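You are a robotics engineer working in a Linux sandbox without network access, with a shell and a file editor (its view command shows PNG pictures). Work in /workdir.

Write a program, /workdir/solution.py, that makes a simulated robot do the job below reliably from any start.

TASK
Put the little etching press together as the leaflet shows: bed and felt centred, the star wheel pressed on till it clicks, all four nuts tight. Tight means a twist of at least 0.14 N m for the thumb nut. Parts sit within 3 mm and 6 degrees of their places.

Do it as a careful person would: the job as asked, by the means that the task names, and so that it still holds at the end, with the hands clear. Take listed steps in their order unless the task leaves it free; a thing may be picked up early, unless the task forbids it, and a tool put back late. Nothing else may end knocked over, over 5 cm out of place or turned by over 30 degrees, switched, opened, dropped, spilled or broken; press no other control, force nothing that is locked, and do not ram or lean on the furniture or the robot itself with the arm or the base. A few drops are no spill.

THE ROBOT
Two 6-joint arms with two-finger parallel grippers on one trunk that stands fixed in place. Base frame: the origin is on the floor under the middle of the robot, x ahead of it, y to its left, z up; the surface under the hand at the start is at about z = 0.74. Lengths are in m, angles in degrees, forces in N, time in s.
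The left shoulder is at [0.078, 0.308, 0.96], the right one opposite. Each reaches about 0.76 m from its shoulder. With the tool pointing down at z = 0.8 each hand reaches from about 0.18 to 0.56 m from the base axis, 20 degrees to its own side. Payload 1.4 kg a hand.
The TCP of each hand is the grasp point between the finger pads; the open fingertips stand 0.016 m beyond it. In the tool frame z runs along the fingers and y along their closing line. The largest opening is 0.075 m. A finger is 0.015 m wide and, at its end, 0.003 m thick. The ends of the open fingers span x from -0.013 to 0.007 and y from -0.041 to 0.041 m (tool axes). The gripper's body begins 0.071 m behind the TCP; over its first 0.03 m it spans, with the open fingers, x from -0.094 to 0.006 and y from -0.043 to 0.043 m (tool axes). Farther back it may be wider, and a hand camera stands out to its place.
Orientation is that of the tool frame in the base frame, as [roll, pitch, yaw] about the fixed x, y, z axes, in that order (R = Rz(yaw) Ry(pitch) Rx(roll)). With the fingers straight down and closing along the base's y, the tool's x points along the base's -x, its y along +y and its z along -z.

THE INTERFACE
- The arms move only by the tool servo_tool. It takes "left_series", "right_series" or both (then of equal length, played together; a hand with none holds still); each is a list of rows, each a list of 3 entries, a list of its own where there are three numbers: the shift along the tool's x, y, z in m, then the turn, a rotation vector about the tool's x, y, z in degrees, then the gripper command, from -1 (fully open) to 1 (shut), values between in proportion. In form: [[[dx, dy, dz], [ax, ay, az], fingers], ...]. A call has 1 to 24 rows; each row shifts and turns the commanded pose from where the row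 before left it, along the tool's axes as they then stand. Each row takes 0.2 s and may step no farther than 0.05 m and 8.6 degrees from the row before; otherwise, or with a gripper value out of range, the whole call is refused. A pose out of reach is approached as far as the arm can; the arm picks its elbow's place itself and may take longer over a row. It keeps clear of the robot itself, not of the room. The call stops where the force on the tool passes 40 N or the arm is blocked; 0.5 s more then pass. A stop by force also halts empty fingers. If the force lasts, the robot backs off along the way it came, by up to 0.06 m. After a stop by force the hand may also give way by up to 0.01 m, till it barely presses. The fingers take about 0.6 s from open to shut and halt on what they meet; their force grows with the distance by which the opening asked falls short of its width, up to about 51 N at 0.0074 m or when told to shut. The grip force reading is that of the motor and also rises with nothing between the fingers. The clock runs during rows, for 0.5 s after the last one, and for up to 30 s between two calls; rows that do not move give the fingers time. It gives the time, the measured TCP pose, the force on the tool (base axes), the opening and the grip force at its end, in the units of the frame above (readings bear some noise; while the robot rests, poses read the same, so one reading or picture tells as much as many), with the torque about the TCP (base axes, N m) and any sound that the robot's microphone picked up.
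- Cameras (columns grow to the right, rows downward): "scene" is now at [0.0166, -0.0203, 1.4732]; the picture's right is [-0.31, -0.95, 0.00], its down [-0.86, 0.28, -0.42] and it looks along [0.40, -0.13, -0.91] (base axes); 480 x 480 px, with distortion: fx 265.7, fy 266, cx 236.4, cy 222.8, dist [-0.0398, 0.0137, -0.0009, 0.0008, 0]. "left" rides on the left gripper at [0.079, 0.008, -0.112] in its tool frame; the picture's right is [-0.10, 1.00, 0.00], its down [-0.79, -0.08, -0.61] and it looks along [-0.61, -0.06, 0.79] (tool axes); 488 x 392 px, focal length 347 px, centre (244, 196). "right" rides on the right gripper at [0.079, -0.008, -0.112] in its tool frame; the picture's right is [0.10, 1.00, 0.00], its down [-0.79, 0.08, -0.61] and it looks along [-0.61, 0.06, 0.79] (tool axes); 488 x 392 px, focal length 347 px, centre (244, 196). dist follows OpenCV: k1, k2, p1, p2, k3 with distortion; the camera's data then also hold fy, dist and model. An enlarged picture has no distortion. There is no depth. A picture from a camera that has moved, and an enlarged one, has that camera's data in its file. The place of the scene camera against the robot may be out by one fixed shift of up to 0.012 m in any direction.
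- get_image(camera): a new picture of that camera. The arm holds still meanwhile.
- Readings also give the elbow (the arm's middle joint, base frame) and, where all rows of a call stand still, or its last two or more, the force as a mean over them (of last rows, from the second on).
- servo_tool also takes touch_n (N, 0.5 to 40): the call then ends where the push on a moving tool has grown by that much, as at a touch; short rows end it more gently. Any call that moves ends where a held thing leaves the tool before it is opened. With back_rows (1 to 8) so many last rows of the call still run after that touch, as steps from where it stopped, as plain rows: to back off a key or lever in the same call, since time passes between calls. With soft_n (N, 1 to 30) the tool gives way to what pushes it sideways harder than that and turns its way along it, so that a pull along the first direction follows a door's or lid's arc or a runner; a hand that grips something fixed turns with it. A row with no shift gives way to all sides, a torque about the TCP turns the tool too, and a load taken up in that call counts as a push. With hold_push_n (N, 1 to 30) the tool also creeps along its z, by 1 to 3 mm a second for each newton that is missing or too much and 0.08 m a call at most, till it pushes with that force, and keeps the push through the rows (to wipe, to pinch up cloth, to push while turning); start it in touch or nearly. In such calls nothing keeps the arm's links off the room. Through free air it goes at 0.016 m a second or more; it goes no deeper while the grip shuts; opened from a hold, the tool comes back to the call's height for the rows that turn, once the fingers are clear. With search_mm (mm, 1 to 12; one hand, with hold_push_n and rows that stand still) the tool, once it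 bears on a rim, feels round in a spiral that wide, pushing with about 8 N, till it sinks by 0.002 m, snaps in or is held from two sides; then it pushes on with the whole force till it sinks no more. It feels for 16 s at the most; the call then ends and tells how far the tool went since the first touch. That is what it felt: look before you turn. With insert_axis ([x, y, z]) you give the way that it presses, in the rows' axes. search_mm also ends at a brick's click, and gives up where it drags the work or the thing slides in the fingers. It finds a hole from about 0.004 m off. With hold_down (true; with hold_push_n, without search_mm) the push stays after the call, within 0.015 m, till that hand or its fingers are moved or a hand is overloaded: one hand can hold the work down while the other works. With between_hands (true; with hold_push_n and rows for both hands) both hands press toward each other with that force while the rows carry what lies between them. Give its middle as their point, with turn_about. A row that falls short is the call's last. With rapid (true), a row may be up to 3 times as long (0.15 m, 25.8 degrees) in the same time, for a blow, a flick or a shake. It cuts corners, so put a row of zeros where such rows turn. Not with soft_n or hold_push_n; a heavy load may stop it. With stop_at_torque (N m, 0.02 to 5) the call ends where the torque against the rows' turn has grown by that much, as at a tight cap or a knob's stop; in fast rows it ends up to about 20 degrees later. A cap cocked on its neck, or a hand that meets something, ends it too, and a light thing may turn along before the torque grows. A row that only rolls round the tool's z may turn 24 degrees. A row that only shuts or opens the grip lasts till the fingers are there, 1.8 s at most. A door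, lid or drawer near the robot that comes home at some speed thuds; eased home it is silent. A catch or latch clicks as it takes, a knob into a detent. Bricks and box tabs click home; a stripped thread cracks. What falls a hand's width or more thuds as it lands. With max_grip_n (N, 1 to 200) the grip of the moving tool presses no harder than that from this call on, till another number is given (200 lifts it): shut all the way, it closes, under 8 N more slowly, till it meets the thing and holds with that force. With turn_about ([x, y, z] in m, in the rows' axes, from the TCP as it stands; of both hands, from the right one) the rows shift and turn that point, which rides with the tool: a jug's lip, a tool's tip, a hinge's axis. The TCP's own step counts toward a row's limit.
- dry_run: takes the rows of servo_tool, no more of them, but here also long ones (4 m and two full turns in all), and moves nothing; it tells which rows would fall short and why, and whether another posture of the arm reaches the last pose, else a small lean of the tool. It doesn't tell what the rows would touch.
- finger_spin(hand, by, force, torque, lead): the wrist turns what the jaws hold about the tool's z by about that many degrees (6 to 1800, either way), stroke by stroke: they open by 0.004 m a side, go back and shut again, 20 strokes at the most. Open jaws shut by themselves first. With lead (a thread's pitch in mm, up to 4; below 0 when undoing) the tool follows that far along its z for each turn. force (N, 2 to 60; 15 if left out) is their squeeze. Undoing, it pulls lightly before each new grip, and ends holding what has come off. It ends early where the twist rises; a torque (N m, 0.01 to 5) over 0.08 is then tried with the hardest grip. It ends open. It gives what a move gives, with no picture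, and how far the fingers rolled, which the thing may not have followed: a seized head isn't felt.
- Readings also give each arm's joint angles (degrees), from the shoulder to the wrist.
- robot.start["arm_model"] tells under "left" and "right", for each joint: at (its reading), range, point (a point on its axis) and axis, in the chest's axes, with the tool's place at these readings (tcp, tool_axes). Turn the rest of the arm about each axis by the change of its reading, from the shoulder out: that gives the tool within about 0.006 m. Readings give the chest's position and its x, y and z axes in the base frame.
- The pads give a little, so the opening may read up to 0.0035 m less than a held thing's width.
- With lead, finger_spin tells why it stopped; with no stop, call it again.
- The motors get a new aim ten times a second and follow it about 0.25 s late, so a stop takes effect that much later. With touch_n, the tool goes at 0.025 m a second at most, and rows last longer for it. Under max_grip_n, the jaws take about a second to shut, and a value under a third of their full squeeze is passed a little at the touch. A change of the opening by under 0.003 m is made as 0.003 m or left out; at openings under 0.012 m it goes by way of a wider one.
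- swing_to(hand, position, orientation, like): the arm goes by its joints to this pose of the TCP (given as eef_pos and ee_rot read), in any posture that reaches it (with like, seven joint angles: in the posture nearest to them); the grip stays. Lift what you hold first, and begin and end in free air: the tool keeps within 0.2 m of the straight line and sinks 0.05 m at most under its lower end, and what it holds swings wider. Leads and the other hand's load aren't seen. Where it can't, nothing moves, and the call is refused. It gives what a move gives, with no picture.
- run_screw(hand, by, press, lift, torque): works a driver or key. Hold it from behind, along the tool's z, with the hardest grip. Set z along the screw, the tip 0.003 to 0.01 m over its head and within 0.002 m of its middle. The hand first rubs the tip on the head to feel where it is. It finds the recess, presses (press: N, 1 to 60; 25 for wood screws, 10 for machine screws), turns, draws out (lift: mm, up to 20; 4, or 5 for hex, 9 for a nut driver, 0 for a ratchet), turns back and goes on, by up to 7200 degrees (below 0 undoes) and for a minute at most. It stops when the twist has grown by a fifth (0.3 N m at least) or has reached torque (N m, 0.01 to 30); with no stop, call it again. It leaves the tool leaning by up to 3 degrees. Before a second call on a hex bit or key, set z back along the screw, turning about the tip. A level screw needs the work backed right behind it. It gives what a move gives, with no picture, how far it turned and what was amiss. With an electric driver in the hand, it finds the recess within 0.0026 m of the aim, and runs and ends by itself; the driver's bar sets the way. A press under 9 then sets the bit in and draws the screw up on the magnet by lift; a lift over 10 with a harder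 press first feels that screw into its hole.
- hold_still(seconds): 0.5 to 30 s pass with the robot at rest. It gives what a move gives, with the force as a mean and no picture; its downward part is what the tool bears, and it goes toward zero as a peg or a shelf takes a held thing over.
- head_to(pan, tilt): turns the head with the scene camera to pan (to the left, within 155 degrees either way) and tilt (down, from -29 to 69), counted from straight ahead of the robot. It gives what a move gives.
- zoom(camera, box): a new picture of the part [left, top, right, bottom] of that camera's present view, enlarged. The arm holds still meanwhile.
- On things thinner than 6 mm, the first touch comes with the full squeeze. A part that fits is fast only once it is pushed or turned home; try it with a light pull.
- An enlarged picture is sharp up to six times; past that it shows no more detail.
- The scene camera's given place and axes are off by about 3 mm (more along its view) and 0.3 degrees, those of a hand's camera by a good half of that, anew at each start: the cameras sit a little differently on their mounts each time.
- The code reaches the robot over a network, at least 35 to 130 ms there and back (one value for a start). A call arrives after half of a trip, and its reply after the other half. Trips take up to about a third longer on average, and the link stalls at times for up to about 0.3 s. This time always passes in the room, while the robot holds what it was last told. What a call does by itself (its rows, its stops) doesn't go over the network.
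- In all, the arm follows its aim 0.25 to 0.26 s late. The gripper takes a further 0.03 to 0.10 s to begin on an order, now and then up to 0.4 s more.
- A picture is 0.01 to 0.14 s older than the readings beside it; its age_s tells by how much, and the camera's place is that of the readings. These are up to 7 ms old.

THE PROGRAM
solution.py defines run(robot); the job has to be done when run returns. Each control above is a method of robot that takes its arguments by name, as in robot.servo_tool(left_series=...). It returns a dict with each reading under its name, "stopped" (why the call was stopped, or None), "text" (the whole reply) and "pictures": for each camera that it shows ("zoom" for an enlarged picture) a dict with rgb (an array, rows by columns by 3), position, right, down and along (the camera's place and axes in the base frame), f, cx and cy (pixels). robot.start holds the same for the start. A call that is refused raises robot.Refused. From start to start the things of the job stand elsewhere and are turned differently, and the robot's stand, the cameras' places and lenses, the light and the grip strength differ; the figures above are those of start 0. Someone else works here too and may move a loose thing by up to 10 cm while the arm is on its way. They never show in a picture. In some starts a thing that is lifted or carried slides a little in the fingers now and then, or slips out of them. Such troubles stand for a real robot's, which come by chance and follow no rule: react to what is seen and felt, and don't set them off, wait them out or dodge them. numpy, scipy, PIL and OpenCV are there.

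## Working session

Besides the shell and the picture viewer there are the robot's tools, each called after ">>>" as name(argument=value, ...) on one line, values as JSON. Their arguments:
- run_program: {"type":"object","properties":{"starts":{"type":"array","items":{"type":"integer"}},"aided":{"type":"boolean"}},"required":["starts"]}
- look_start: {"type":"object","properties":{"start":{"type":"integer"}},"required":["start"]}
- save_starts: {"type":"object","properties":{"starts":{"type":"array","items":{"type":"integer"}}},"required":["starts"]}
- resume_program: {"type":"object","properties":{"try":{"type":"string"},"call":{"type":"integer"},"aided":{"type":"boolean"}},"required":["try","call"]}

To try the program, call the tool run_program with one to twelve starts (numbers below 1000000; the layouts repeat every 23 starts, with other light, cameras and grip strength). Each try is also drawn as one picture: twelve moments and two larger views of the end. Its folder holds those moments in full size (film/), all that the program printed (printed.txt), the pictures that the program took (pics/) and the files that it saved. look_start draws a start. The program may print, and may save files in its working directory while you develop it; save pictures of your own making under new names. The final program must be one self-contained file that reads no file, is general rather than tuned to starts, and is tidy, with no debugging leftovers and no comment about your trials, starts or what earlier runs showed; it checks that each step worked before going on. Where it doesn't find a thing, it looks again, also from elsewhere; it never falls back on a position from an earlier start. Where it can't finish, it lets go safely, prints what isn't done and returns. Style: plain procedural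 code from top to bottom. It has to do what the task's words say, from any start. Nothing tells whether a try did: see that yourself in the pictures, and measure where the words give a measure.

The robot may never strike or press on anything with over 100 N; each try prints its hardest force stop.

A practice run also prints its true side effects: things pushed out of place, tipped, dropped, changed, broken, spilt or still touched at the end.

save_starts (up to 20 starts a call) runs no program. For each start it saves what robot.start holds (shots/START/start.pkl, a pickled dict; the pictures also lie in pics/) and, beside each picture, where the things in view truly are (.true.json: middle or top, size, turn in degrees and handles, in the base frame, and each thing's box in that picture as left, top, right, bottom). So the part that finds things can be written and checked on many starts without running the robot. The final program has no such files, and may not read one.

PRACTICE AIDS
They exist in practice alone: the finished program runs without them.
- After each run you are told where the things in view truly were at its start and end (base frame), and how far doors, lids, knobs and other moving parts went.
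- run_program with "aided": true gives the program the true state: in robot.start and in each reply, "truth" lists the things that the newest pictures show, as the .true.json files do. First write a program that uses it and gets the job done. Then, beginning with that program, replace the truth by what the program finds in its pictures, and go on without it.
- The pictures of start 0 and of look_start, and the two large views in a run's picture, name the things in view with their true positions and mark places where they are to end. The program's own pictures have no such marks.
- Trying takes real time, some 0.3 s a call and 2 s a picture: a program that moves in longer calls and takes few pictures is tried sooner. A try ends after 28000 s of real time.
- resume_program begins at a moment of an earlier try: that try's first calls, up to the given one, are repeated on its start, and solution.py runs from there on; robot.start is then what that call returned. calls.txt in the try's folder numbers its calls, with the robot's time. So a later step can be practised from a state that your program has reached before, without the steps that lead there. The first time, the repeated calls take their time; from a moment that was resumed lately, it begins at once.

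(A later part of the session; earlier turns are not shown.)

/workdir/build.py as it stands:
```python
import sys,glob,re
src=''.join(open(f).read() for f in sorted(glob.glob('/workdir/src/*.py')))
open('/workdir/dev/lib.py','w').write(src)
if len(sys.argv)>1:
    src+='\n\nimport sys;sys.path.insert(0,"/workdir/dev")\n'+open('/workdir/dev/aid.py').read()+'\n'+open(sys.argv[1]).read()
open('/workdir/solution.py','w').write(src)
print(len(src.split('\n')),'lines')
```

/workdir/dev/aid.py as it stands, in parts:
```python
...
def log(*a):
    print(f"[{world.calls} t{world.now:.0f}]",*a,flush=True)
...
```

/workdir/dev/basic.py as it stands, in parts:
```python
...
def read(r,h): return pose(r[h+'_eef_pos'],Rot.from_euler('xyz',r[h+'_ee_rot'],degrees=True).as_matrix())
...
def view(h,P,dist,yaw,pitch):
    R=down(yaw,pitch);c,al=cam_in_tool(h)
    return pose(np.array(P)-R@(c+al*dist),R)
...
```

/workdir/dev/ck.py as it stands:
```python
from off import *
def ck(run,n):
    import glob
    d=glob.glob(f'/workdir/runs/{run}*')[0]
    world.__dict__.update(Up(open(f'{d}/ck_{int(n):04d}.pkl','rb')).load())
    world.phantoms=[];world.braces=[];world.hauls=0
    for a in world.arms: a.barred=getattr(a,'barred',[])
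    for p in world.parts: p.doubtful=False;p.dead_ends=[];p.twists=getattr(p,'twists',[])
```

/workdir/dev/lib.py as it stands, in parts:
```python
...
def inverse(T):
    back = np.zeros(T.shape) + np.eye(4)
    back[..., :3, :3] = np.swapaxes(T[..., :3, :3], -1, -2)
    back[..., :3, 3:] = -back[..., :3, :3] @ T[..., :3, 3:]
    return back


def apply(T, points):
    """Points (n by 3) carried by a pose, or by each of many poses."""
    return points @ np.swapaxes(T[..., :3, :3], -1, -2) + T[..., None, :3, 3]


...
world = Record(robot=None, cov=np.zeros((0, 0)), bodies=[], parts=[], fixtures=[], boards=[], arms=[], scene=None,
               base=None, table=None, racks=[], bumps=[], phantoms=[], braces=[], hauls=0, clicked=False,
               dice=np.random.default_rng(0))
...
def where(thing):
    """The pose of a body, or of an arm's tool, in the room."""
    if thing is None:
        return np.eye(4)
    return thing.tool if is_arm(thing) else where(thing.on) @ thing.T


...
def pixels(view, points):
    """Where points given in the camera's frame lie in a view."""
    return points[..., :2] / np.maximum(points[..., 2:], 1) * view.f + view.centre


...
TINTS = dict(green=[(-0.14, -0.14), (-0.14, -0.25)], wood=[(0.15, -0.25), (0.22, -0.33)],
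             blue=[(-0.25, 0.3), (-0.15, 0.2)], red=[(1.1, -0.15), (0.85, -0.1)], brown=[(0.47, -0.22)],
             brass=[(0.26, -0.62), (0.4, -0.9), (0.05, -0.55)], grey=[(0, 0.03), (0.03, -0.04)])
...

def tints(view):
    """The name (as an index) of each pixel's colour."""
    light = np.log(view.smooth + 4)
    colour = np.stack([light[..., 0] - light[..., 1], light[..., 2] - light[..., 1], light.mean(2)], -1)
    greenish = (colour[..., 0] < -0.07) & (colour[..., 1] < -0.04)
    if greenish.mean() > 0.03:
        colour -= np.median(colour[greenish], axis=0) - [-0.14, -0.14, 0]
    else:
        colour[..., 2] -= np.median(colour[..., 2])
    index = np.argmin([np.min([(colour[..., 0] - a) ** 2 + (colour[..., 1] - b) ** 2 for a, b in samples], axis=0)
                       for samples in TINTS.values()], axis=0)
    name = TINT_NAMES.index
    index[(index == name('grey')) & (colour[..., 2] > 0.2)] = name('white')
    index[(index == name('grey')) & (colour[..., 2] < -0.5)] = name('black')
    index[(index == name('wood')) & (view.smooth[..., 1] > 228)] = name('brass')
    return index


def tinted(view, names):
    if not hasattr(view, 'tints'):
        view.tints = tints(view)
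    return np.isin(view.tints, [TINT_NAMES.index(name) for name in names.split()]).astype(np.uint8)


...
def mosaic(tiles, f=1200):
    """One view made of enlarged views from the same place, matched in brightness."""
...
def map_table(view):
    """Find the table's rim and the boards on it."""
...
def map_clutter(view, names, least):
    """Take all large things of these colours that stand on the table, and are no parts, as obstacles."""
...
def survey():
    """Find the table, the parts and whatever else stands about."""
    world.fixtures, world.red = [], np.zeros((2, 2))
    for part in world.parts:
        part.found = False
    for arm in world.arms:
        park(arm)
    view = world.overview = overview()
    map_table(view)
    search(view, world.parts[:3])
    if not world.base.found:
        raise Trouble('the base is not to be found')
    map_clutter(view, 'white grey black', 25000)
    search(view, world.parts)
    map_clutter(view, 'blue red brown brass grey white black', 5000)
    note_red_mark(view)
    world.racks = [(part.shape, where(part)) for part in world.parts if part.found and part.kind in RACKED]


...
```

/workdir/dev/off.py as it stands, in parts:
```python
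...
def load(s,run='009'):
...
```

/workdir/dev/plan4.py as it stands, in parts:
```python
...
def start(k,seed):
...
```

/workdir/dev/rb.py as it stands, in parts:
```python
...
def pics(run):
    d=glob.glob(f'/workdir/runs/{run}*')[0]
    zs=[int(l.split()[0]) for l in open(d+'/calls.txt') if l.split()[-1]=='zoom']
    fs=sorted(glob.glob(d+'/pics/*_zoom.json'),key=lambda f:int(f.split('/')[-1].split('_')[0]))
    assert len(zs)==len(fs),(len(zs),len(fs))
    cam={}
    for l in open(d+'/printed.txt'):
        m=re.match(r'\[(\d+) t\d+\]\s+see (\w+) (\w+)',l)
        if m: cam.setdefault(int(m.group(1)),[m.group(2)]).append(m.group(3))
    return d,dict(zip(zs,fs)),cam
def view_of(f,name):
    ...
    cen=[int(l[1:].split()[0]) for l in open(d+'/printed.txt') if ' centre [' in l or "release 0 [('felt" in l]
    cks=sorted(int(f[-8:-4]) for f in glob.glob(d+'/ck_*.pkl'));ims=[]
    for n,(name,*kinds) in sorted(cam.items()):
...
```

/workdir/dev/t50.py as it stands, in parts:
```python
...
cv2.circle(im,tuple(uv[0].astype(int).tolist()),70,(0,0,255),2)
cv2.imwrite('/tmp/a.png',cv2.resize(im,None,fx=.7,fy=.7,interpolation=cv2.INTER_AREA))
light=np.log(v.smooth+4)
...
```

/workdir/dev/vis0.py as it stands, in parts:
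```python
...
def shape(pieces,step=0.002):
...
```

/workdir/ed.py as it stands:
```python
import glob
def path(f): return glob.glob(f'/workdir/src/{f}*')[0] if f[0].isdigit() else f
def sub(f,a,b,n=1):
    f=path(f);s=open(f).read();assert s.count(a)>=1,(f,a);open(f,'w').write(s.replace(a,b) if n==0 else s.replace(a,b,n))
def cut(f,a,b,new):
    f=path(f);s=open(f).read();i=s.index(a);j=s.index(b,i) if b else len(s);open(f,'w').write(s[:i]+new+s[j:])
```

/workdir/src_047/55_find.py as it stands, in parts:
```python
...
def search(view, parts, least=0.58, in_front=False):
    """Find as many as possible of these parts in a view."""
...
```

```bash
cd /workdir; cat > dev/t51.py <<'EOF'
import glob,re,cv2,numpy as np
seen={}
for f in sorted(glob.glob('/workdir/runs/*/pics/000_scene.png'))+glob.glob('/workdir/shots/1???/pics/000_scene.png'):
    m=re.search(r'start(\d+)|shots/(\d+)',f);seen[int(m.group(1) or m.group(2))]=f
rows=[]
for k,f in sorted(seen.items()):
    row=[k]
    for cam in ('scene','left','right'):
        rgb=cv2.imread(f.replace('scene',cam))[...,::-1].astype(np.float32)
        light=np.log(cv2.GaussianBlur(rgb,(0,0),1)+4)
        a,b=light[...,0]-light[...,1],light[...,2]-light[...,1]
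        old=(a<-0.07)&(b<-0.04)
        new=(a+b<-0.17)&(a<0.06)&(b>-0.5)&(b<0.03)
        row+=[old.mean(),new.mean()]+([np.median(a[new]),np.median(b[new]),np.median(light.mean(2)[new])] if new.any() else [0,0,0])
        row+=[np.median(a[old]),np.median(b[old])] if old.any() else [0,0]
    rows.append(row)
rows=np.array(rows)
np.set_printoptions(precision=2,suppress=True,linewidth=200,threshold=100000)
print(len(rows))
o=np.argsort(-rows[:,3])
print(rows[o[:14],:8]);print(rows[o[-6:],:8])
for j in (1,8,15):
    print(np.percentile(rows[:,j+2],[0,5,50,95,100]),np.percentile(rows[:,j+3],[0,5,50,95,100]),np.percentile(rows[:,j+2]+rows[:,j+3],[0,5,50,95,100]),np.percentile(rows[:,j+4],[0,5,50,95,100]),np.percentile(rows[:,j+1],[0,5,50,95,100]))
for j in (8,15):
    o=np.argsort(-rows[:,j+2]);print(rows[o[:6]][:,[0,*range(j,j+7)]])
EOF
python3 dev/t51.py
```

```text
61
[[  46.      0.      0.05   -0.03   -0.24    4.98   -0.07   -0.1 ]
 [  33.      0.06    0.08   -0.09   -0.23    4.74   -0.09   -0.23]
 [  48.      0.08    0.1    -0.1    -0.19    4.98   -0.1    -0.19]
 [1000.      0.12    0.13   -0.1    -0.21    4.93   -0.1    -0.21]
 [  85.      0.1     0.11   -0.11   -0.18    5.03   -0.11   -0.18]
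 [1013.      0.13    0.14   -0.11   -0.18    4.93   -0.11   -0.18]
 [  28.      0.06    0.07   -0.11   -0.16    4.83   -0.12   -0.16]
 [1008.      0.14    0.15   -0.11   -0.21    4.7    -0.12   -0.21]
 [1003.      0.09    0.1    -0.11   -0.2     4.97   -0.12   -0.2 ]
 [1001.      0.08    0.09   -0.12   -0.21    4.86   -0.12   -0.21]
 [1016.      0.06    0.07   -0.12   -0.21    4.89   -0.12   -0.21]
 [  53.      0.07    0.08   -0.13   -0.21    5.03   -0.13   -0.21]
 [1004.      0.08    0.09   -0.13   -0.16    4.99   -0.13   -0.16]
 [  27.      0.08    0.09   -0.13   -0.17    5.02   -0.13   -0.17]]
[[25.    0.1   0.11 -0.19 -0.21  4.78 -0.2  -0.21]
 [37.    0.07  0.08 -0.2  -0.12  4.72 -0.2  -0.12]
 [57.    0.1   0.1  -0.2  -0.18  4.9  -0.2  -0.18]
 [43.    0.11  0.11 -0.2  -0.21  4.81 -0.21 -0.21]
 [56.    0.09  0.1  -0.21 -0.12  4.94 -0.21 -0.12]
 [44.    0.08  0.08 -0.22 -0.15  4.76 -0.22 -0.15]]
[-0.22 -0.2  -0.16 -0.1  -0.03] [-0.26 -0.24 -0.19 -0.12 -0.1 ] [-0.42 -0.41 -0.33 -0.29 -0.27] [4.61 4.71 4.92 5.05 5.16] [0.05 0.07 0.11 0.15 0.15]
[-0.29 -0.21 -0.16 -0.1  -0.06] [-0.27 -0.23 -0.17 -0.11 -0.05] [-0.41 -0.39 -0.33 -0.29 -0.26] [4.62 4.75 4.98 5.15 5.21] [0.17 0.18 0.26 0.42 0.45]
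[-0.24 -0.21 -0.15 -0.09 -0.07] [-0.24 -0.23 -0.17 -0.12 -0.08] [-0.4  -0.37 -0.32 -0.28 -0.25] [4.63 4.76 4.97 5.1  5.17] [0.22 0.24 0.29 0.37 0.39]
[[  53.      0.12    0.33   -0.06   -0.25    5.15   -0.08   -0.27]
 [  36.      0.25    0.32   -0.09   -0.25    5.03   -0.09   -0.25]
 [  52.      0.2     0.24   -0.09   -0.21    5.01   -0.09   -0.22]
 [1019.      0.26    0.32   -0.1    -0.17    5.06   -0.1    -0.17]
 [1016.      0.18    0.2    -0.1    -0.23    5.04   -0.1    -0.23]
 [   0.      0.32    0.42   -0.1    -0.17    5.1    -0.11   -0.17]]
[[1016.      0.11    0.31   -0.07   -0.24    4.98   -0.07   -0.24]
 [  53.      0.23    0.31   -0.08   -0.23    5.03   -0.09   -0.23]
 [  33.      0.27    0.3    -0.09   -0.2     5.04   -0.09   -0.2 ]
 [1001.      0.2     0.25   -0.09   -0.24    4.99   -0.09   -0.24]
 [  27.      0.28    0.31   -0.09   -0.19    4.95   -0.1    -0.19]
 [  52.      0.24    0.26   -0.1    -0.2     5.04   -0.1    -0.2 ]]
```

```bash
cd /workdir; cat src/50* | sed -n 1,295p; grep -n "def wake" -A32 src/*
```

```text
# ---------------------------------------------------------------- fitting models to pictures

NOTHING = Record(score=0.0, amount=0.0, surprise=0.0)
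ROLLER_PLAY = np.array([0.4, 1, 0.5, 0.3, 0.3, 0.35])
LAYER_PLAY = np.array([3, 1, 0.2, 0.2, 0.12, 0.7])


def pixels(view, points):
    """Where points given in the camera's frame lie in a view."""
    return points[..., :2] / np.maximum(points[..., 2:], 1) * view.f + view.centre


def make_view(camera, rgb, f, centre):
    return Record(camera=camera, rgb=rgb, f=f, centre=np.array(centre), size=np.array(rgb.shape[1::-1]),
                  smooth=cv2.GaussianBlur(rgb.astype(np.float32), (0, 0), 0.8))


def zoom(camera, low, high, most=6):
    """An enlarged view of at least this box of the camera's picture."""
    share = np.clip(((high - low) / camera.size).max(), 1 / most, 1)
    half = camera.size * share / 2
    middle = np.clip((low + high) / 2, half, camera.size - half)
    box_ = np.r_[middle - half, middle + half].clip(0, np.tile(camera.size, 2))
    picture = world.robot.zoom(camera=camera.name, box=box_.tolist())['pictures']['zoom']
    if camera.on is not None:
        note_joints(camera.on, solve(camera.on, camera_reading(picture) @ inverse(camera.given)))
    return make_view(camera, picture['rgb'], picture['f'], (picture['cx'], picture['cy']))


def plain_pixels(camera, points):
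    """Where points of the room lie in a camera's own picture, with the lens's distortion."""
    seen = apply(inverse(where(camera)), points)
    flat = (seen[:, :2] / np.maximum(seen[:, 2:], 1)).clip(-1.2, 1.2)
    r2 = (flat ** 2).sum(1, keepdims=True)
    return flat * (1 + camera.barrel[0] * r2 + camera.barrel[1] * r2 ** 2) * camera.f + camera.centre


def zoom_on(camera, points, margin=8.0):
    """An enlarged view of points of the room, with a margin in mm around them."""
    uv = plain_pixels(camera, points)
    pad = margin * camera.f / norm(points - spot(where(camera))).min()
    return zoom(camera, (uv.min(0) - pad).clip(0, camera.size), (uv.max(0) + pad).clip(0, camera.size),
                6 if camera.on is None else 4)


def screens(part, view, without=()):
    """All that may hide a part from a camera: shapes, their poses and how much to shrink them by."""
    things = [(board.shape, where(board), 2.5) for board in world.boards]
    things += [(body.shape, where(body), 0.12) for body in world.parts if body not in (part, *without) and body.found]
    things += [(gripper_shape(round(arm.opening), arm is not view.camera.on), arm.tool, -0.6) for arm in world.arms]
    return things + [(limb, T, 0) for arm in world.arms for limb, T in limbs(arm, true_joints(arm))]


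def in_sight(points, eye, things):
    """Which points of the room none of the things hides from eye."""
    clear = np.ones(len(points), bool)
    if not len(points):
        return clear
    middle = points.mean(0)
    spread, way = norm(points - middle).max(), unit(middle - eye)
    for shape, T, slack in things:
        centre = spot(T, (shape.low + shape.high) / 2) - eye
        off = norm(centre - way * np.clip(centre @ way, 0, norm(middle - eye)))
        if off < spread + norm(shape.high - shape.low) / 2 and clear.any():
            back = inverse(T)
            clear[clear] = ~hidden(shape, apply(back, points[clear]), spot(back, eye), slack)
    return clear


def edge_samples(shape, T, view, C, things):
    """The visible edge points of a shape at T from a camera at C, with their pixels, normals and weights."""
    if isinstance(shape, list):
        return group_samples(shape, T, view, C, things)
    eye = spot(inverse(T), spot(C))
    points, tangents = outline(shape, eye)
    M = inverse(C) @ T
    seen = apply(M, points)
    uv = pixels(view, seen)
    keep = np.flatnonzero((seen[:, 2] > 20) & ((uv > 3) & (uv < view.size - 4)).all(1))
    keep = keep[~hidden(shape, points[keep], eye)]
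    keep = keep[in_sight(apply(T, points[keep]), spot(C), things)]
    way = (pixels(view, apply(M, points[keep] + 0.1 * tangents[keep])) - uv[keep]) * 10
    return Record(points=points[keep], uv=uv[keep], normals=unit(way)[:, ::-1] * [-1, 1],
                  weights=np.minimum(1, norm(way) * shape.step / 3))


def group_samples(group, T, view, C, things):
    """The same for a group of shapes, each with its pose in the frame T."""
    members = [(shape, T @ M, 0.12) for shape, M in group]
    each = [edge_samples(shape, P, view, C, things + members[:i] + members[i + 1:]) for i, (shape, P, _) in enumerate(members)]
    return Record(points=np.concatenate([apply(M, samples.points) for samples, (_, M) in zip(each, group)]),
                  **{name: np.concatenate([getattr(samples, name) for samples in each]) for name in ('uv', 'normals', 'weights')})


def edge_slopes(samples, T, view, C):
    """How far each sample moves along its normal for a nudge of the shape."""
    room = apply(T, samples.points)
    seen = apply(inverse(C), room)
    slope = np.c_[samples.normals, -(samples.normals * seen[:, :2]).sum(1) / seen[:, 2]] * view.f / seen[:, 2:]
    slope = slope @ C[:3, :3].T
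    return np.c_[slope, np.cross(room - spot(T), slope) * RAD], pixels(view, seen)


def nearby_edges(view, samples, reach):
    """The four strongest edges of the picture along each sample's normal: their offsets and strengths (0 to 1)."""
    steps = np.arange(-reach - 2, reach + 3, dtype=np.float32)
    profile = 0
    for aside in (-1.5, 0, 1.5):
        start = samples.uv - 0.5 + samples.normals[:, ::-1] * [aside, -aside]
        grid = (start[:, None] + samples.normals[:, None] * steps[:, None]).astype(np.float32)
        profile = profile + cv2.remap(view.smooth, grid, None, cv2.INTER_LINEAR, borderMode=cv2.BORDER_REPLICATE)
    slope = norm(profile[:, 2:] - profile[:, :-2]) / 6
    a, b, c = slope[:, :-2], slope[:, 1:-1], slope[:, 2:]
    peaks = np.where((b > a) & (b >= c), b, 0)
    offsets = (steps[2:-2] + 0.5 * (a - c) / np.minimum(a - 2 * b + c, -1e-6)) * (peaks > 0)
    best = np.argsort(-peaks, axis=1)[:, :4]
    peaks = np.take_along_axis(peaks, best, 1)
    return np.take_along_axis(offsets, best, 1), peaks ** 2 / (peaks ** 2 + 4.0 ** 2)


def likely_shifts(view, samples, reach, count):
    """The shifts (pixels) within reach at which the samples lie best on edges of their own direction."""
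    low = (samples.uv.min(0) - reach - 4).clip(0).astype(int) // 2 * 2
    high = np.minimum(samples.uv.max(0) + reach + 4, view.size).astype(int) // 2 * 2
    small = cv2.resize(view.smooth[low[1]:high[1], low[0]:high[0]], None, fx=0.5, fy=0.5, interpolation=cv2.INTER_AREA)
    gx, gy = cv2.Sobel(small, -1, 1, 0) / 8, cv2.Sobel(small, -1, 0, 1) / 8
    r = int(reach / 2)
    bins = np.round(np.arctan2(samples.normals[:, 1], samples.normals[:, 0]) / np.pi * 8).astype(int) % 8
    cells = np.round((samples.uv - low) / 2 - 0.5).astype(int)
    votes = np.zeros((2 * r + 1, 2 * r + 1), np.float32)
    for b in np.unique(bins):
        c, s = np.cos(b * np.pi / 8), np.sin(b * np.pi / 8)
        head_on, aside = ((gx * c + gy * s) ** 2).sum(2), ((gy * c - gx * s) ** 2).sum(2)
        match = cv2.GaussianBlur((head_on / (head_on + 4 * aside + 25)).astype(np.float32), (0, 0), 1)
        match = cv2.copyMakeBorder(match, r, r + 2, r, r + 2, cv2.BORDER_CONSTANT, value=0.1)
        for (u, v), weight in zip(cells[bins == b], samples.weights[bins == b]):
            votes += weight * match[v:v + 2 * r + 1, u:u + 2 * r + 1]
    peaks = np.argwhere(votes == cv2.dilate(votes, np.ones((5, 5), np.uint8)))
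    return (peaks[np.argsort(-votes[tuple(peaks.T)])[:count], ::-1] - r) * 2.0


def settle(shape, T, step, view, C, things, prior, doubt):
    """Refine the nudge that lays a shape on the picture's edges, from about doubt pixels off."""
    stages = [(20, (8, 6, 4, 3)), (10, (3, 2.5, 2, 1.5)), (5, (1.5, 1, 1, 0.8))]
    for reach, widths in stages[0 if doubt > 3.5 else 1:]:
        samples = edge_samples(shape, nudge(T, step), view, C, things)
        if samples.weights.sum() < 8:
            return NOTHING
        offsets, strengths = nearby_edges(view, samples, reach)
        for width in np.repeat(widths, 2):
            J, uv = edge_slopes(samples, nudge(T, step), view, C)
            misses = offsets - ((uv - samples.uv) * samples.normals).sum(1, keepdims=True)
            shares = strengths * np.exp(-0.5 * (misses / width) ** 2)
            shares /= shares.sum(1, keepdims=True) + 0.15
            information = J.T @ (J * (shares.sum(1) * samples.weights / width ** 2)[:, None])
            pull = J.T @ ((shares * misses).sum(1) * samples.weights / width ** 2) + information @ step
            step = np.linalg.solve(information + prior, pull)
    amount = samples.weights.sum()
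    return Record(score=shares.sum(1) @ samples.weights / amount, amount=amount, step=step, information=information,
                  pull=pull, surprise=np.sqrt(step @ prior @ step), T=nudge(T, step))


def fit(shape, T, cov, view, things, tries=3):
    """The best fit of a shape expected at T with the covariance cov; its score runs from 0 to about 0.85."""
    C = where(view.camera)
    samples = edge_samples(shape, T, view, C, things)
    if samples.weights.sum() < 8:
        return NOTHING
    cov = cov + 1e-4 * np.eye(6)
    prior = np.linalg.inv(cov)
    J = edge_slopes(samples, T, view, C)[0]
    doubt = np.sqrt(np.percentile(((J @ cov) * J).sum(1), 90))
    starts = [np.zeros(6)]
    if doubt > 3.5:
        shifts = likely_shifts(view, samples, min(3 * doubt, 150), tries)
        starts = [np.linalg.solve(J.T @ J / 100 + prior, J.T @ (samples.normals @ s) / 100) for s in shifts]
    fits = [settle(shape, T, step, view, C, things, prior, doubt) for step in starts]
    return max(fits, key=lambda found: found.score and found.score - 0.002 * found.surprise ** 2)


def relative_sway(thing, camera, point):
    return sway(thing, point) - sway(camera, point)


def fit_error(part, view, rough=0.0):
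    """The covariance of what even the best fit of a part gets wrong; it is largest along the line of sight."""
    way = spot(where(part), (part.shape.low + part.shape.high) / 2) - spot(where(view.camera))
    blur = 0.08 + 0.0005 * norm(way)
    cov = np.diag(six(blur + 4 * rough, 0.1 + 25 * blur / part.shape.radius + rough) ** 2)
    cov[:3, :3] += np.outer(way, way) * ((0.006 if view.camera.on else 0.025) + 1.2 * blur / part.shape.radius) ** 2
    return cov


def learn(part, view, found):
    """Update the filter with a fit; say whether the change was small enough to be taken at its word."""
    rough = 0.1 * max(norm(found.step[3:]), norm(found.step[:3]) / 5) * (view.camera.on is not None)
    rough *= rough > 0.2
    damp = np.linalg.inv(np.eye(6) + found.information @ fit_error(part, view, rough))
    absorb(relative_sway(part, view.camera, spot(where(part))), damp @ found.information, damp @ found.pull)
    return not rough


def doubt_about(part, view, extra):
    """The covariance of a part's pose as a camera sees it, with extra standard deviations allowed."""
    H, R = relative_sway(part, view.camera, spot(where(part))), both(where(part.on))
    return H @ world.cov @ H.T + R @ spread(part, extra) @ R.T + fit_error(part, view) / 2


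def try_fit(part, view, extra=np.zeros(6)):
    """Fit a part where it is expected, with extra standard deviations allowed for its pose."""
    T = where(part)
    no_spin = np.eye(6) - np.outer(*2 * [np.r_[0 * Z, T[:3, 1]]]) * (part.kind in ROLLERS)
    return fit(part.shape, T, no_spin @ doubt_about(part, view, extra) @ no_spin, view, screens(part, view))


def fits_better(moved, stays, least):
    """Whether the fit that lets a thing move is to be preferred to the one that keeps it in place."""
    return moved.score > max(least, stays.score + (0.05 if stays.surprise < 3.5 else -0.01))


def follow_base(view, reach=5, yaws=(0,)):
    """See whether the base, with all that is on it, has been pushed by about reach or turned by a yaw; if so, take that."""
    base, slack = world.base, six((reach, 0.01), (0.01, 4))
    group = [(part.shape, inverse(base.T) @ where(part)) for part in [base] + mounted()]
    things, starts = screens(base, view, mounted()), nudge(base.T, np.outer(yaws, np.r_[0 * Z, Z]))
    stays = fit(group, base.T, doubt_about(base, view, np.zeros(6)), view, things)
    if stays.amount < 150 or stays.score > 0.72 and stays.surprise < 3.5:
        return False
    fits = [fit(group, T, doubt_about(base, view, slack), view, things) for T in starts]
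    best = np.argmax([found.score * (found.amount > 0.7 * stays.amount) for found in fits])
    if fits[best].amount < 150 or not fits_better(fits[best], stays, 0.58):
        return False
    base.T = starts[best]
    loosen(base, slack)
    if view.camera.on:
        distrust(view.camera.on, min(norm(fits[best].step[:2]), 4))
    learn(base, view, fits[best])
    return True


def slack_of(part):
    """How much a part may have moved unnoticed."""
    if part is world.base or part.seated and part.kind == 'cheek':
        return six((5, 0.01), (0.01, 4))
    if part.seated and part.kind in ('bridge', 'nut', 'block'):
        return six((0.4, 1.5), 3)
    if part.seated and part.kind in ROLLERS + LAYERS:
        return 1.5 * (ROLLER_PLAY if part.kind in ROLLERS else LAYER_PLAY)
    return six(3, 8) if is_arm(part.on) else six((6, 1.5), (2, 8)) if part.on is None else six(2.5, 4)


def follow_load(part, view, least):
    """See whether a part in the fingers has turned far about their line; if that fits better than least, take it."""
    cov, things = np.diag(six(2, 3) ** 2), screens(part, view)
    poses = part.on.tool @ shift(PINCH) @ turn(Y, np.arange(-63, 64, 6)) @ shift(-PINCH) @ part.T
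    best = max((fit(part.shape, T, cov, view, things, 2) for T in poses), key=lambda found: found.score * (found.amount > 60))
    if best.score > least and best.amount > 60:
        restart(part, best.T, six(2, 3), part.on)


def sight(part, view, least=0.5):
    """Fit a part to a view and, if it is there or has moved just a little, learn from it."""
    found = try_fit(part, view)
    in_other_hand = is_arm(part.on) and part.on is not view.camera.on
    if is_arm(part.on) and not in_other_hand and found.amount > 60 and found.score < least:
        follow_load(part, view, max(0.58, try_fit(part, view, slack_of(part)).score + 0.05))
        found = try_fit(part, view)
    if found.amount > 45 and not in_other_hand and (found.score < 0.74 or found.surprise > 3.5):
        moved = try_fit(part, view, slack_of(part))
        better = fits_better(moved, found, least + 0.08) and (moved.surprise < 3.5 or part.kind in LAYERS or not part.seated)
        if better and world.base.on is None and (part is world.base or part.seated and part.kind == 'cheek'):
            found = try_fit(part, view) if follow_base(view) else found
        elif better and (part.on is not None or colour_share(part, moved.T, view) > 0.35):
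            loosen(part, slack_of(part))
            found = moved
    part.last = found
    if found.score < least or found.surprise > (6 if found.amount > 45 and found.score > 0.6 else 3) or found.amount < 25:
        return False
    for _ in range(2):
        if found.score < least or learn(part, view, found):
            break
        found = try_fit(part, view)
    return True


def look(camera, parts, points=None, margin=8.0):
    """Take an enlarged picture of some parts (or of the points given) and return those that were seen in it."""
    if points is None:
        points = np.concatenate([apply(where(part), part.shape.corners) for part in parts])
    H = relative_sway(parts[0], camera, points.mean(0))
    view = zoom_on(camera, points, margin + 2 * np.sqrt(np.diag(H @ world.cov @ H.T)[:3].max()))
    world.view = view
    return [part for part in parts if sight(part, view)]
src/40_filter.py:176:def wake(robot):
src/40_filter.py-177-    """Set up the arms and cameras from the first readings."""
src/40_filter.py-178-    world.robot = robot
src/40_filter.py-179-    pictures = robot.start['pictures']
src/40_filter.py-180-    world.scene = add_camera('scene', pictures['scene'], camera_reading(pictures['scene']), six(7, 0.4))
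src/40_filter.py-181-    for name, side in (('left', 1), ('right', -1)):
src/40_filter.py-182-        sigmas = np.r_[2, 2.5, 2, 3, 1.5, 2.5, 0, 0.25, 0.25, 0.3, 0.3, 0.3, 0.04 + 0 * PLAY, WANDER]
src/40_filter.py-183-        arm = Record(name=name, side=side, slot=claim(sigmas), error=np.zeros((4, 6)), play=np.zeros(6), load=None,
src/40_filter.py-184-                     opening=robot.start[name + '_opening'] * 1000, fingers=-1.0, force=np.zeros(3), barred=[])
src/40_filter.py-185-        arm.error[2] = -PLAY
src/40_filter.py-186-        arm.aim = tool_reading(robot.start, arm)
src/40_filter.py-187-        arm.read = solve(arm, arm.aim)
src/40_filter.py-188-        arm.tool = arm.aim
src/40_filter.py-189-        arm.camera = add_camera(name, pictures[name], inverse(arm.aim) @ camera_reading(pictures[name]),
src/40_filter.py-190-                                six(1.5, 0.25), arm)
src/40_filter.py-191-        world.arms.append(arm)
```

```bash
cd /workdir; sed -n 160,176p src/40*; grep -n "world.view" src/* dev/aid.py dev/x_go.py; sed -n 1,30p src/10*
```

```text
    T = shift(np.array(reply[arm.name + '_eef_pos']) * 1000)
    T[:3, :3] = Rotation.from_euler('xyz', reply[arm.name + '_ee_rot'], degrees=True).as_matrix()
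    return T


def camera_reading(picture):
    U, _, V = np.linalg.svd(np.c_[picture['right'], picture['down'], picture['along']])
    return frame(np.array(picture['position']) * 1000, *(U @ V).T)


def add_camera(name, picture, T, sigmas, on=None):
    height, width = picture['rgb'].shape[:2]
    return add_body(T, sigmas, on, name=name, given=T, size=np.array([width, height]), f=picture['f'],
                    centre=np.array([picture['cx'], picture['cy']]), barrel=picture.get('dist', [0, 0])[:2])


def wake(robot):
src/50_vision.py:294:    world.view = view
src/65_survey.py:109:        view = world.view = zoom(arm.camera, np.zeros(2), arm.camera.size)
dev/aid.py:51:        r=_look(camera,parts,*a,**k);snap(world.view,camera.name+' '+parts[-1].kind,parts);return r
"""Put the little etching press together.

Every part has a model made of convex pieces. The models' edges are fitted to the pictures, and one Kalman
filter keeps the poses of all parts together with the errors of both arms and of all cameras. Grasps and paths
are planned against the same models. Lengths are in mm and angles in degrees, except in the calls to the robot.
"""
import functools
import itertools

import cv2
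import numpy as np
from scipy.sparse.csgraph import shortest_path
from scipy.spatial import ConvexHull
from scipy.spatial.transform import Rotation

cv2.setNumThreads(1)
RAD = np.pi / 180
X, Y, Z = np.eye(3)


class Record:
    """Just some named values."""

    def __init__(self, **values):
        self.__dict__.update(values)


class Trouble(Exception):
    """A step did not work out."""
```

```bash
cd /workdir; cp solution.py /tmp/old_solution.py; python3 - <<'EOF'
from ed import *
cut('55','def tints(view):','    index = np.argmin(','''def log_colours(rgb):
    light = np.log(rgb + 4)
    return np.stack([light[..., 0] - light[..., 1], light[..., 2] - light[..., 1], light.mean(2)], -1)


def colour_cast(rgb):
    """How far a camera's colours are shifted, told from the table in a wide picture."""
    colour = log_colours(cv2.blur(rgb.astype(np.float32), (3, 3)))[..., :2]
    red, blue = colour[..., 0], colour[..., 1]
    table = (red + blue < -0.17) & (red < 0.08) & (blue > -0.5) & (blue < 0.03)
    return np.median(colour[table], axis=0) - TINTS['green'][0] if table.any() else np.zeros(2)


def tints(view):
    """The name (as an index) of each pixel's colour; those that are burnt out show no cast."""
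    colour, cast = log_colours(view.smooth), view.camera.cast
    table = (colour[..., :2] - cast < [-0.07, -0.04]).all(-1) & (view.smooth[..., 1] < 245)
    if table.mean() > 0.03:
        cast = np.median(colour[table, :2], axis=0) - TINTS['green'][0]
    colour[..., :2] -= cast * (view.smooth[..., 1:2] < 245)
    colour[..., 2] -= np.median(colour[table | (table.mean() <= 0.03), 2])
''')
sub('40',"""centre=np.array([picture['cx'], picture['cy']]), barrel=picture.get('dist', [0, 0])[:2])""","""centre=np.array([picture['cx'], picture['cy']]), barrel=picture.get('dist', [0, 0])[:2],
                    cast=colour_cast(picture['rgb']))""")
EOF
sed -n 30,65p src/55*; python3 build.py dev/x_go.py; cat dev/lib.py | head -20; ls runs | tail -32 | tr '\n' ' '
```

```text
    kept = []
    for tilt, spin in itertools.product(range(0, 181, 20), range(0, 360, 10)):
        T = turn(X, tilt) @ turn(Z, spin)
        ups = symmetries(kind)[:, :3, :3] @ T[2, :3]
        if all(angle_between(ups, A[2, :3]).min() > 17 for A in kept):
            kept.append(T)
    return kept


def log_colours(rgb):
    light = np.log(rgb + 4)
    return np.stack([light[..., 0] - light[..., 1], light[..., 2] - light[..., 1], light.mean(2)], -1)


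def colour_cast(rgb):
    """How far a camera's colours are shifted, told from the table in a wide picture."""
    colour = log_colours(cv2.blur(rgb.astype(np.float32), (3, 3)))[..., :2]
    red, blue = colour[..., 0], colour[..., 1]
    table = (red + blue < -0.17) & (red < 0.08) & (blue > -0.5) & (blue < 0.03)
    return np.median(colour[table], axis=0) - TINTS['green'][0] if table.any() else np.zeros(2)


def tints(view):
    """The name (as an index) of each pixel's colour; those that are burnt out show no cast."""
    colour, cast = log_colours(view.smooth), view.camera.cast
    table = (colour[..., :2] - cast < [-0.07, -0.04]).all(-1) & (view.smooth[..., 1] < 245)
    if table.mean() > 0.03:
        cast = np.median(colour[table, :2], axis=0) - TINTS['green'][0]
    colour[..., :2] -= cast * (view.smooth[..., 1:2] < 245)
    colour[..., 2] -= np.median(colour[table | (table.mean() <= 0.03), 2])
    index = np.argmin([np.min([(colour[..., 0] - a) ** 2 + (colour[..., 1] - b) ** 2 for a, b in samples], axis=0)
                       for samples in TINTS.values()], axis=0)
    name = TINT_NAMES.index
    index[(index == name('grey')) & (colour[..., 2] > 0.2)] = name('white')
    index[(index == name('grey')) & (colour[..., 2] < -0.5)] = name('black')
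    index[(index == name('wood')) & (view.smooth[..., 1] > 228)] = name('brass')
3660 lines
"""Put the little etching press together.

Every part has a model made of convex pieces. The models' edges are fitted to the pictures, and one Kalman
filter keeps the poses of all parts together with the errors of both arms and of all cameras. Grasps and paths
are planned against the same models. Lengths are in mm and angles in degrees, except in the calls to the robot.
"""
import functools
import itertools

import cv2
import numpy as np
from scipy.sparse.csgraph import shortest_path
from scipy.spatial import ConvexHull
from scipy.spatial.transform import Rotation

cv2.setNumThreads(1)
RAD = np.pi / 180
X, Y, Z = np.eye(3)


042_start66 042_start72 042_start85 042_start88 043_start25 043_start27 044_start28 044_start29 044_start31 044_start32 044_start35 044_start38 045_start0 045_start1 046_start40 046_start48 046_start52 046_start55 046_start58 046_start61 047_start46 047_start47 047_start53 047_start56 047_start57 047_start59 900_start10 900_start103 900_start116 900_start14 900_start16 900_start4 
```

```bash
cd /workdir; cat >> dev/ck.py <<'EOF'
    for c in [world.scene]+[a.camera for a in world.arms]:
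        if not hasattr(c,'cast'): c.cast=colour_cast(cv2.imread(f'{d}/pics/000_{c.name}.png')[...,::-1])
EOF
cat > dev/t52.py <<'EOF'
from rb import *
import lib,time
new=lib.tints
src=open('/tmp/old_solution.py').read()
i=src.index('def tints(view)');j=src.index('def tinted(')
g=lib.__dict__.copy();exec(src[i:j],g);old=g['tints']
lib.log=lambda *a:None
for run in sys.argv[1:]:
  d,fs,cam=pics(run)
  cks=sorted(int(f[-8:-4]) for f in glob.glob(d+'/ck_*.pkl'))
  for name,fn in (('old',old),('new',new)):
    ck(run,cks[0]);lib.tints=fn
    truth={id(p):where(p) for p in world.parts if p.found}
    ns=[n for n in sorted(fs) if n<22]
    tiles=[view_of(fs[n],'scene') for n in ns if json.load(open(fs[n]))['position'][2]>1.4]
    v=lib.mosaic(tiles);qs=[]
    reg=lib.register
    def register(part,view,found): qs.append((round(found.quality,2),part.kind));reg(part,view,found)
    lib.register=register
    world.fixtures=[]
    for p in world.parts:p.found=False
    lib.map_table(v);lib.search(v,world.parts[:3]);lib.map_clutter(v,'white grey black',25000);lib.search(v,world.parts)
    lib.map_clutter(v,'blue red brown brass grey white black', 5000)
    lib.register=reg
    print(run,name,'boards',[b.shape.high[:2].tolist() for b in world.boards],'fix',len(world.fixtures),'missing',[p.kind for p in world.parts if not p.found],'mean %.3f'%np.mean([q for q,_ in qs]),[(float(q),k) for q,k in sorted(qs)[:3]],flush=True)
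EOF
cd dev; (python3 t52.py 047_start46 047_start47 047_start53 047_start56 047_start57 047_start59 044_start28 > /tmp/a.txt 2>&1 &  python3 t52.py 046_start40 046_start48 046_start52 046_start55 046_start58 046_start61 042_start85 > /tmp/b.txt 2>&1; wait); grep -h "old\|new\|Error" /tmp/a.txt /tmp/b.txt
```

```text
047_start46 old boards [[120.0, 155.0], [150.0, 120.0]] fix 3 missing ['drive', 'top', 'wheel'] mean 0.787 [(0.67, 'base'), (0.68, 'felt'), (0.72, 'guide')]
047_start46 new boards [[120.0, 155.0], [150.0, 120.0]] fix 7 missing [] mean 0.796 [(0.68, 'felt'), (0.68, 'top'), (0.7, 'drive')]
047_start47 old boards [[120.0, 150.0], [150.0, 120.0]] fix 4 missing [] mean 0.779 [(0.67, 'felt'), (0.68, 'top'), (0.7, 'drive')]
047_start47 new boards [[120.0, 150.0], [150.0, 120.0]] fix 4 missing [] mean 0.779 [(0.67, 'felt'), (0.68, 'top'), (0.7, 'drive')]
047_start53 old boards [[155.0, 120.0], [120.0, 150.0]] fix 4 missing ['block'] mean 0.777 [(0.63, 'nut'), (0.66, 'top'), (0.68, 'felt')]
047_start53 new boards [[155.0, 120.0], [120.0, 150.0]] fix 4 missing ['block'] mean 0.777 [(0.63, 'nut'), (0.66, 'top'), (0.68, 'felt')]
047_start56 old boards [[155.0, 120.0], [120.0, 145.0]] fix 4 missing [] mean 0.784 [(0.64, 'top'), (0.69, 'wheel'), (0.71, 'drive')]
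047_start56 new boards [[155.0, 120.0], [120.0, 145.0]] fix 4 missing [] mean 0.784 [(0.64, 'top'), (0.69, 'wheel'), (0.71, 'drive')]
047_start57 old boards [[120.0, 145.0], [120.0, 155.0]] fix 4 missing [] mean 0.791 [(0.68, 'top'), (0.7, 'drive'), (0.73, 'nut')]
047_start57 new boards [[120.0, 145.0], [120.0, 155.0]] fix 4 missing [] mean 0.791 [(0.68, 'top'), (0.7, 'drive'), (0.73, 'nut')]
047_start59 old boards [[120.0, 155.0], [150.0, 120.0]] fix 5 missing [] mean 0.776 [(0.65, 'drive'), (0.66, 'top'), (0.69, 'felt')]
047_start59 new boards [[120.0, 155.0], [150.0, 120.0]] fix 5 missing [] mean 0.776 [(0.65, 'drive'), (0.66, 'top'), (0.69, 'felt')]
044_start28 old boards [[150.0, 120.0], [150.0, 120.0]] fix 7 missing [] mean 0.781 [(0.64, 'nut'), (0.67, 'felt'), (0.7, 'top')]
044_start28 new boards [[150.0, 120.0], [150.0, 120.0]] fix 7 missing [] mean 0.781 [(0.64, 'nut'), (0.67, 'felt'), (0.7, 'top')]
046_start40 old boards [[120.0, 155.0], [120.0, 150.0]] fix 4 missing [] mean 0.791 [(0.65, 'top'), (0.67, 'wheel'), (0.71, 'drive')]
046_start40 new boards [[120.0, 155.0], [120.0, 150.0]] fix 4 missing [] mean 0.791 [(0.65, 'top'), (0.67, 'wheel'), (0.71, 'drive')]
046_start48 old boards [[155.0, 120.0], [145.0, 120.0]] fix 4 missing ['wheel'] mean 0.779 [(0.65, 'top'), (0.66, 'drive'), (0.74, 'base')]
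046_start48 new boards [[155.0, 120.0], [145.0, 120.0]] fix 4 missing ['wheel'] mean 0.779 [(0.65, 'top'), (0.66, 'drive'), (0.74, 'base')]
046_start52 old boards [[120.0, 155.0], [120.0, 150.0]] fix 5 missing [] mean 0.776 [(0.65, 'top'), (0.66, 'drive'), (0.73, 'wheel')]
046_start52 new boards [[120.0, 155.0], [120.0, 150.0]] fix 5 missing [] mean 0.777 [(0.66, 'drive'), (0.66, 'top'), (0.73, 'wheel')]
046_start55 old boards [[120.0, 145.0], [120.0, 155.0]] fix 3 missing [] mean 0.791 [(0.68, 'drive'), (0.68, 'top'), (0.68, 'wheel')]
046_start55 new boards [[120.0, 145.0], [120.0, 155.0]] fix 3 missing [] mean 0.791 [(0.68, 'drive'), (0.68, 'top'), (0.68, 'wheel')]
046_start58 old boards [[120.0, 155.0], [120.0, 150.0]] fix 7 missing [] mean 0.782 [(0.64, 'felt'), (0.67, 'top'), (0.7, 'drive')]
046_start58 new boards [[120.0, 155.0], [120.0, 150.0]] fix 7 missing [] mean 0.782 [(0.64, 'felt'), (0.67, 'top'), (0.7, 'drive')]
046_start61 old boards [[120.0, 155.0], [120.0, 145.0]] fix 3 missing [] mean 0.793 [(0.66, 'top'), (0.69, 'drive'), (0.72, 'wheel')]
046_start61 new boards [[120.0, 155.0], [120.0, 145.0]] fix 3 missing [] mean 0.793 [(0.66, 'top'), (0.69, 'drive'), (0.72, 'wheel')]
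042_start85 old boards [[120.0, 155.0], [120.0, 145.0]] fix 3 missing ['wheel'] mean 0.793 [(0.64, 'top'), (0.68, 'drive'), (0.74, 'guide')]
042_start85 new boards [[120.0, 155.0], [120.0, 145.0]] fix 3 missing ['wheel'] mean 0.793 [(0.64, 'top'), (0.68, 'drive'), (0.74, 'guide')]
```

```bash
cd /workdir; grep -h "register wheel" runs/046_start48/printed.txt runs/042_start85/printed.txt; grep -h "register block" runs/047_start53/printed.txt; cat > dev/t53.py <<'EOF'
from rb import *
import lib
out=[]
for run,kind in (('046_start48','wheel'),('042_start85','wheel'),('047_start53','block')):
    d,fs,cam=pics(run)
    cks=sorted(int(f[-8:-4]) for f in glob.glob(d+'/ck_*.pkl'));ck(run,cks[0])
    tiles=[view_of(fs[n],'scene') for n in sorted(fs) if n<22 and json.load(open(fs[n]))['position'][2]>1.4]
    v=lib.mosaic(tiles)
    ls=[l for l in open(d+'/printed.txt') if 'register '+kind in l and int(l[1:].split()[0])>22]
    p=np.array([float(x) for x in ls[0].split('[')[-1].split(']')[0].split()[:3]])
    uv=pixels(v,apply(inverse(where(v.camera)),p[None]))[0].astype(int)
    pal=np.array([[0,160,0],[220,180,120],[0,0,255],[255,0,0],[120,60,20],[255,200,0],[128,128,128],[255,255,255],[0,0,0]],np.uint8)
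    cut=lambda im:cv2.copyMakeBorder(im,200,200,200,200,0)[uv[1]:uv[1]+400,uv[0]:uv[0]+400,::-1]
    out.append(np.vstack([cut(v.rgb),cut(pal[tints(v)])]))
cv2.imwrite('/tmp/a.png',np.hstack(out))
EOF
cd dev; python3 t53.py
```

```text
[87 t276] register wheel q0.64 [ 690.    4.  786.   17. -146.  -49.] 
[480 t1043] register wheel q0.64 [ 459. -360.  781.  145.  106.   -0.] 
[500 t1059] register wheel q0.64 [ 458. -359.  749.   -0.    0.   72.] 
[53 t127] register wheel q0.69 [ 497. -348.  749.   -0.    0.   79.] 
[14 t7] register block q0.77 [443. 243. 763.  -0.  -0.  90.] 
[110 t353] register block q0.79 [297.  63. 750.   3. -90.   2.] 
```

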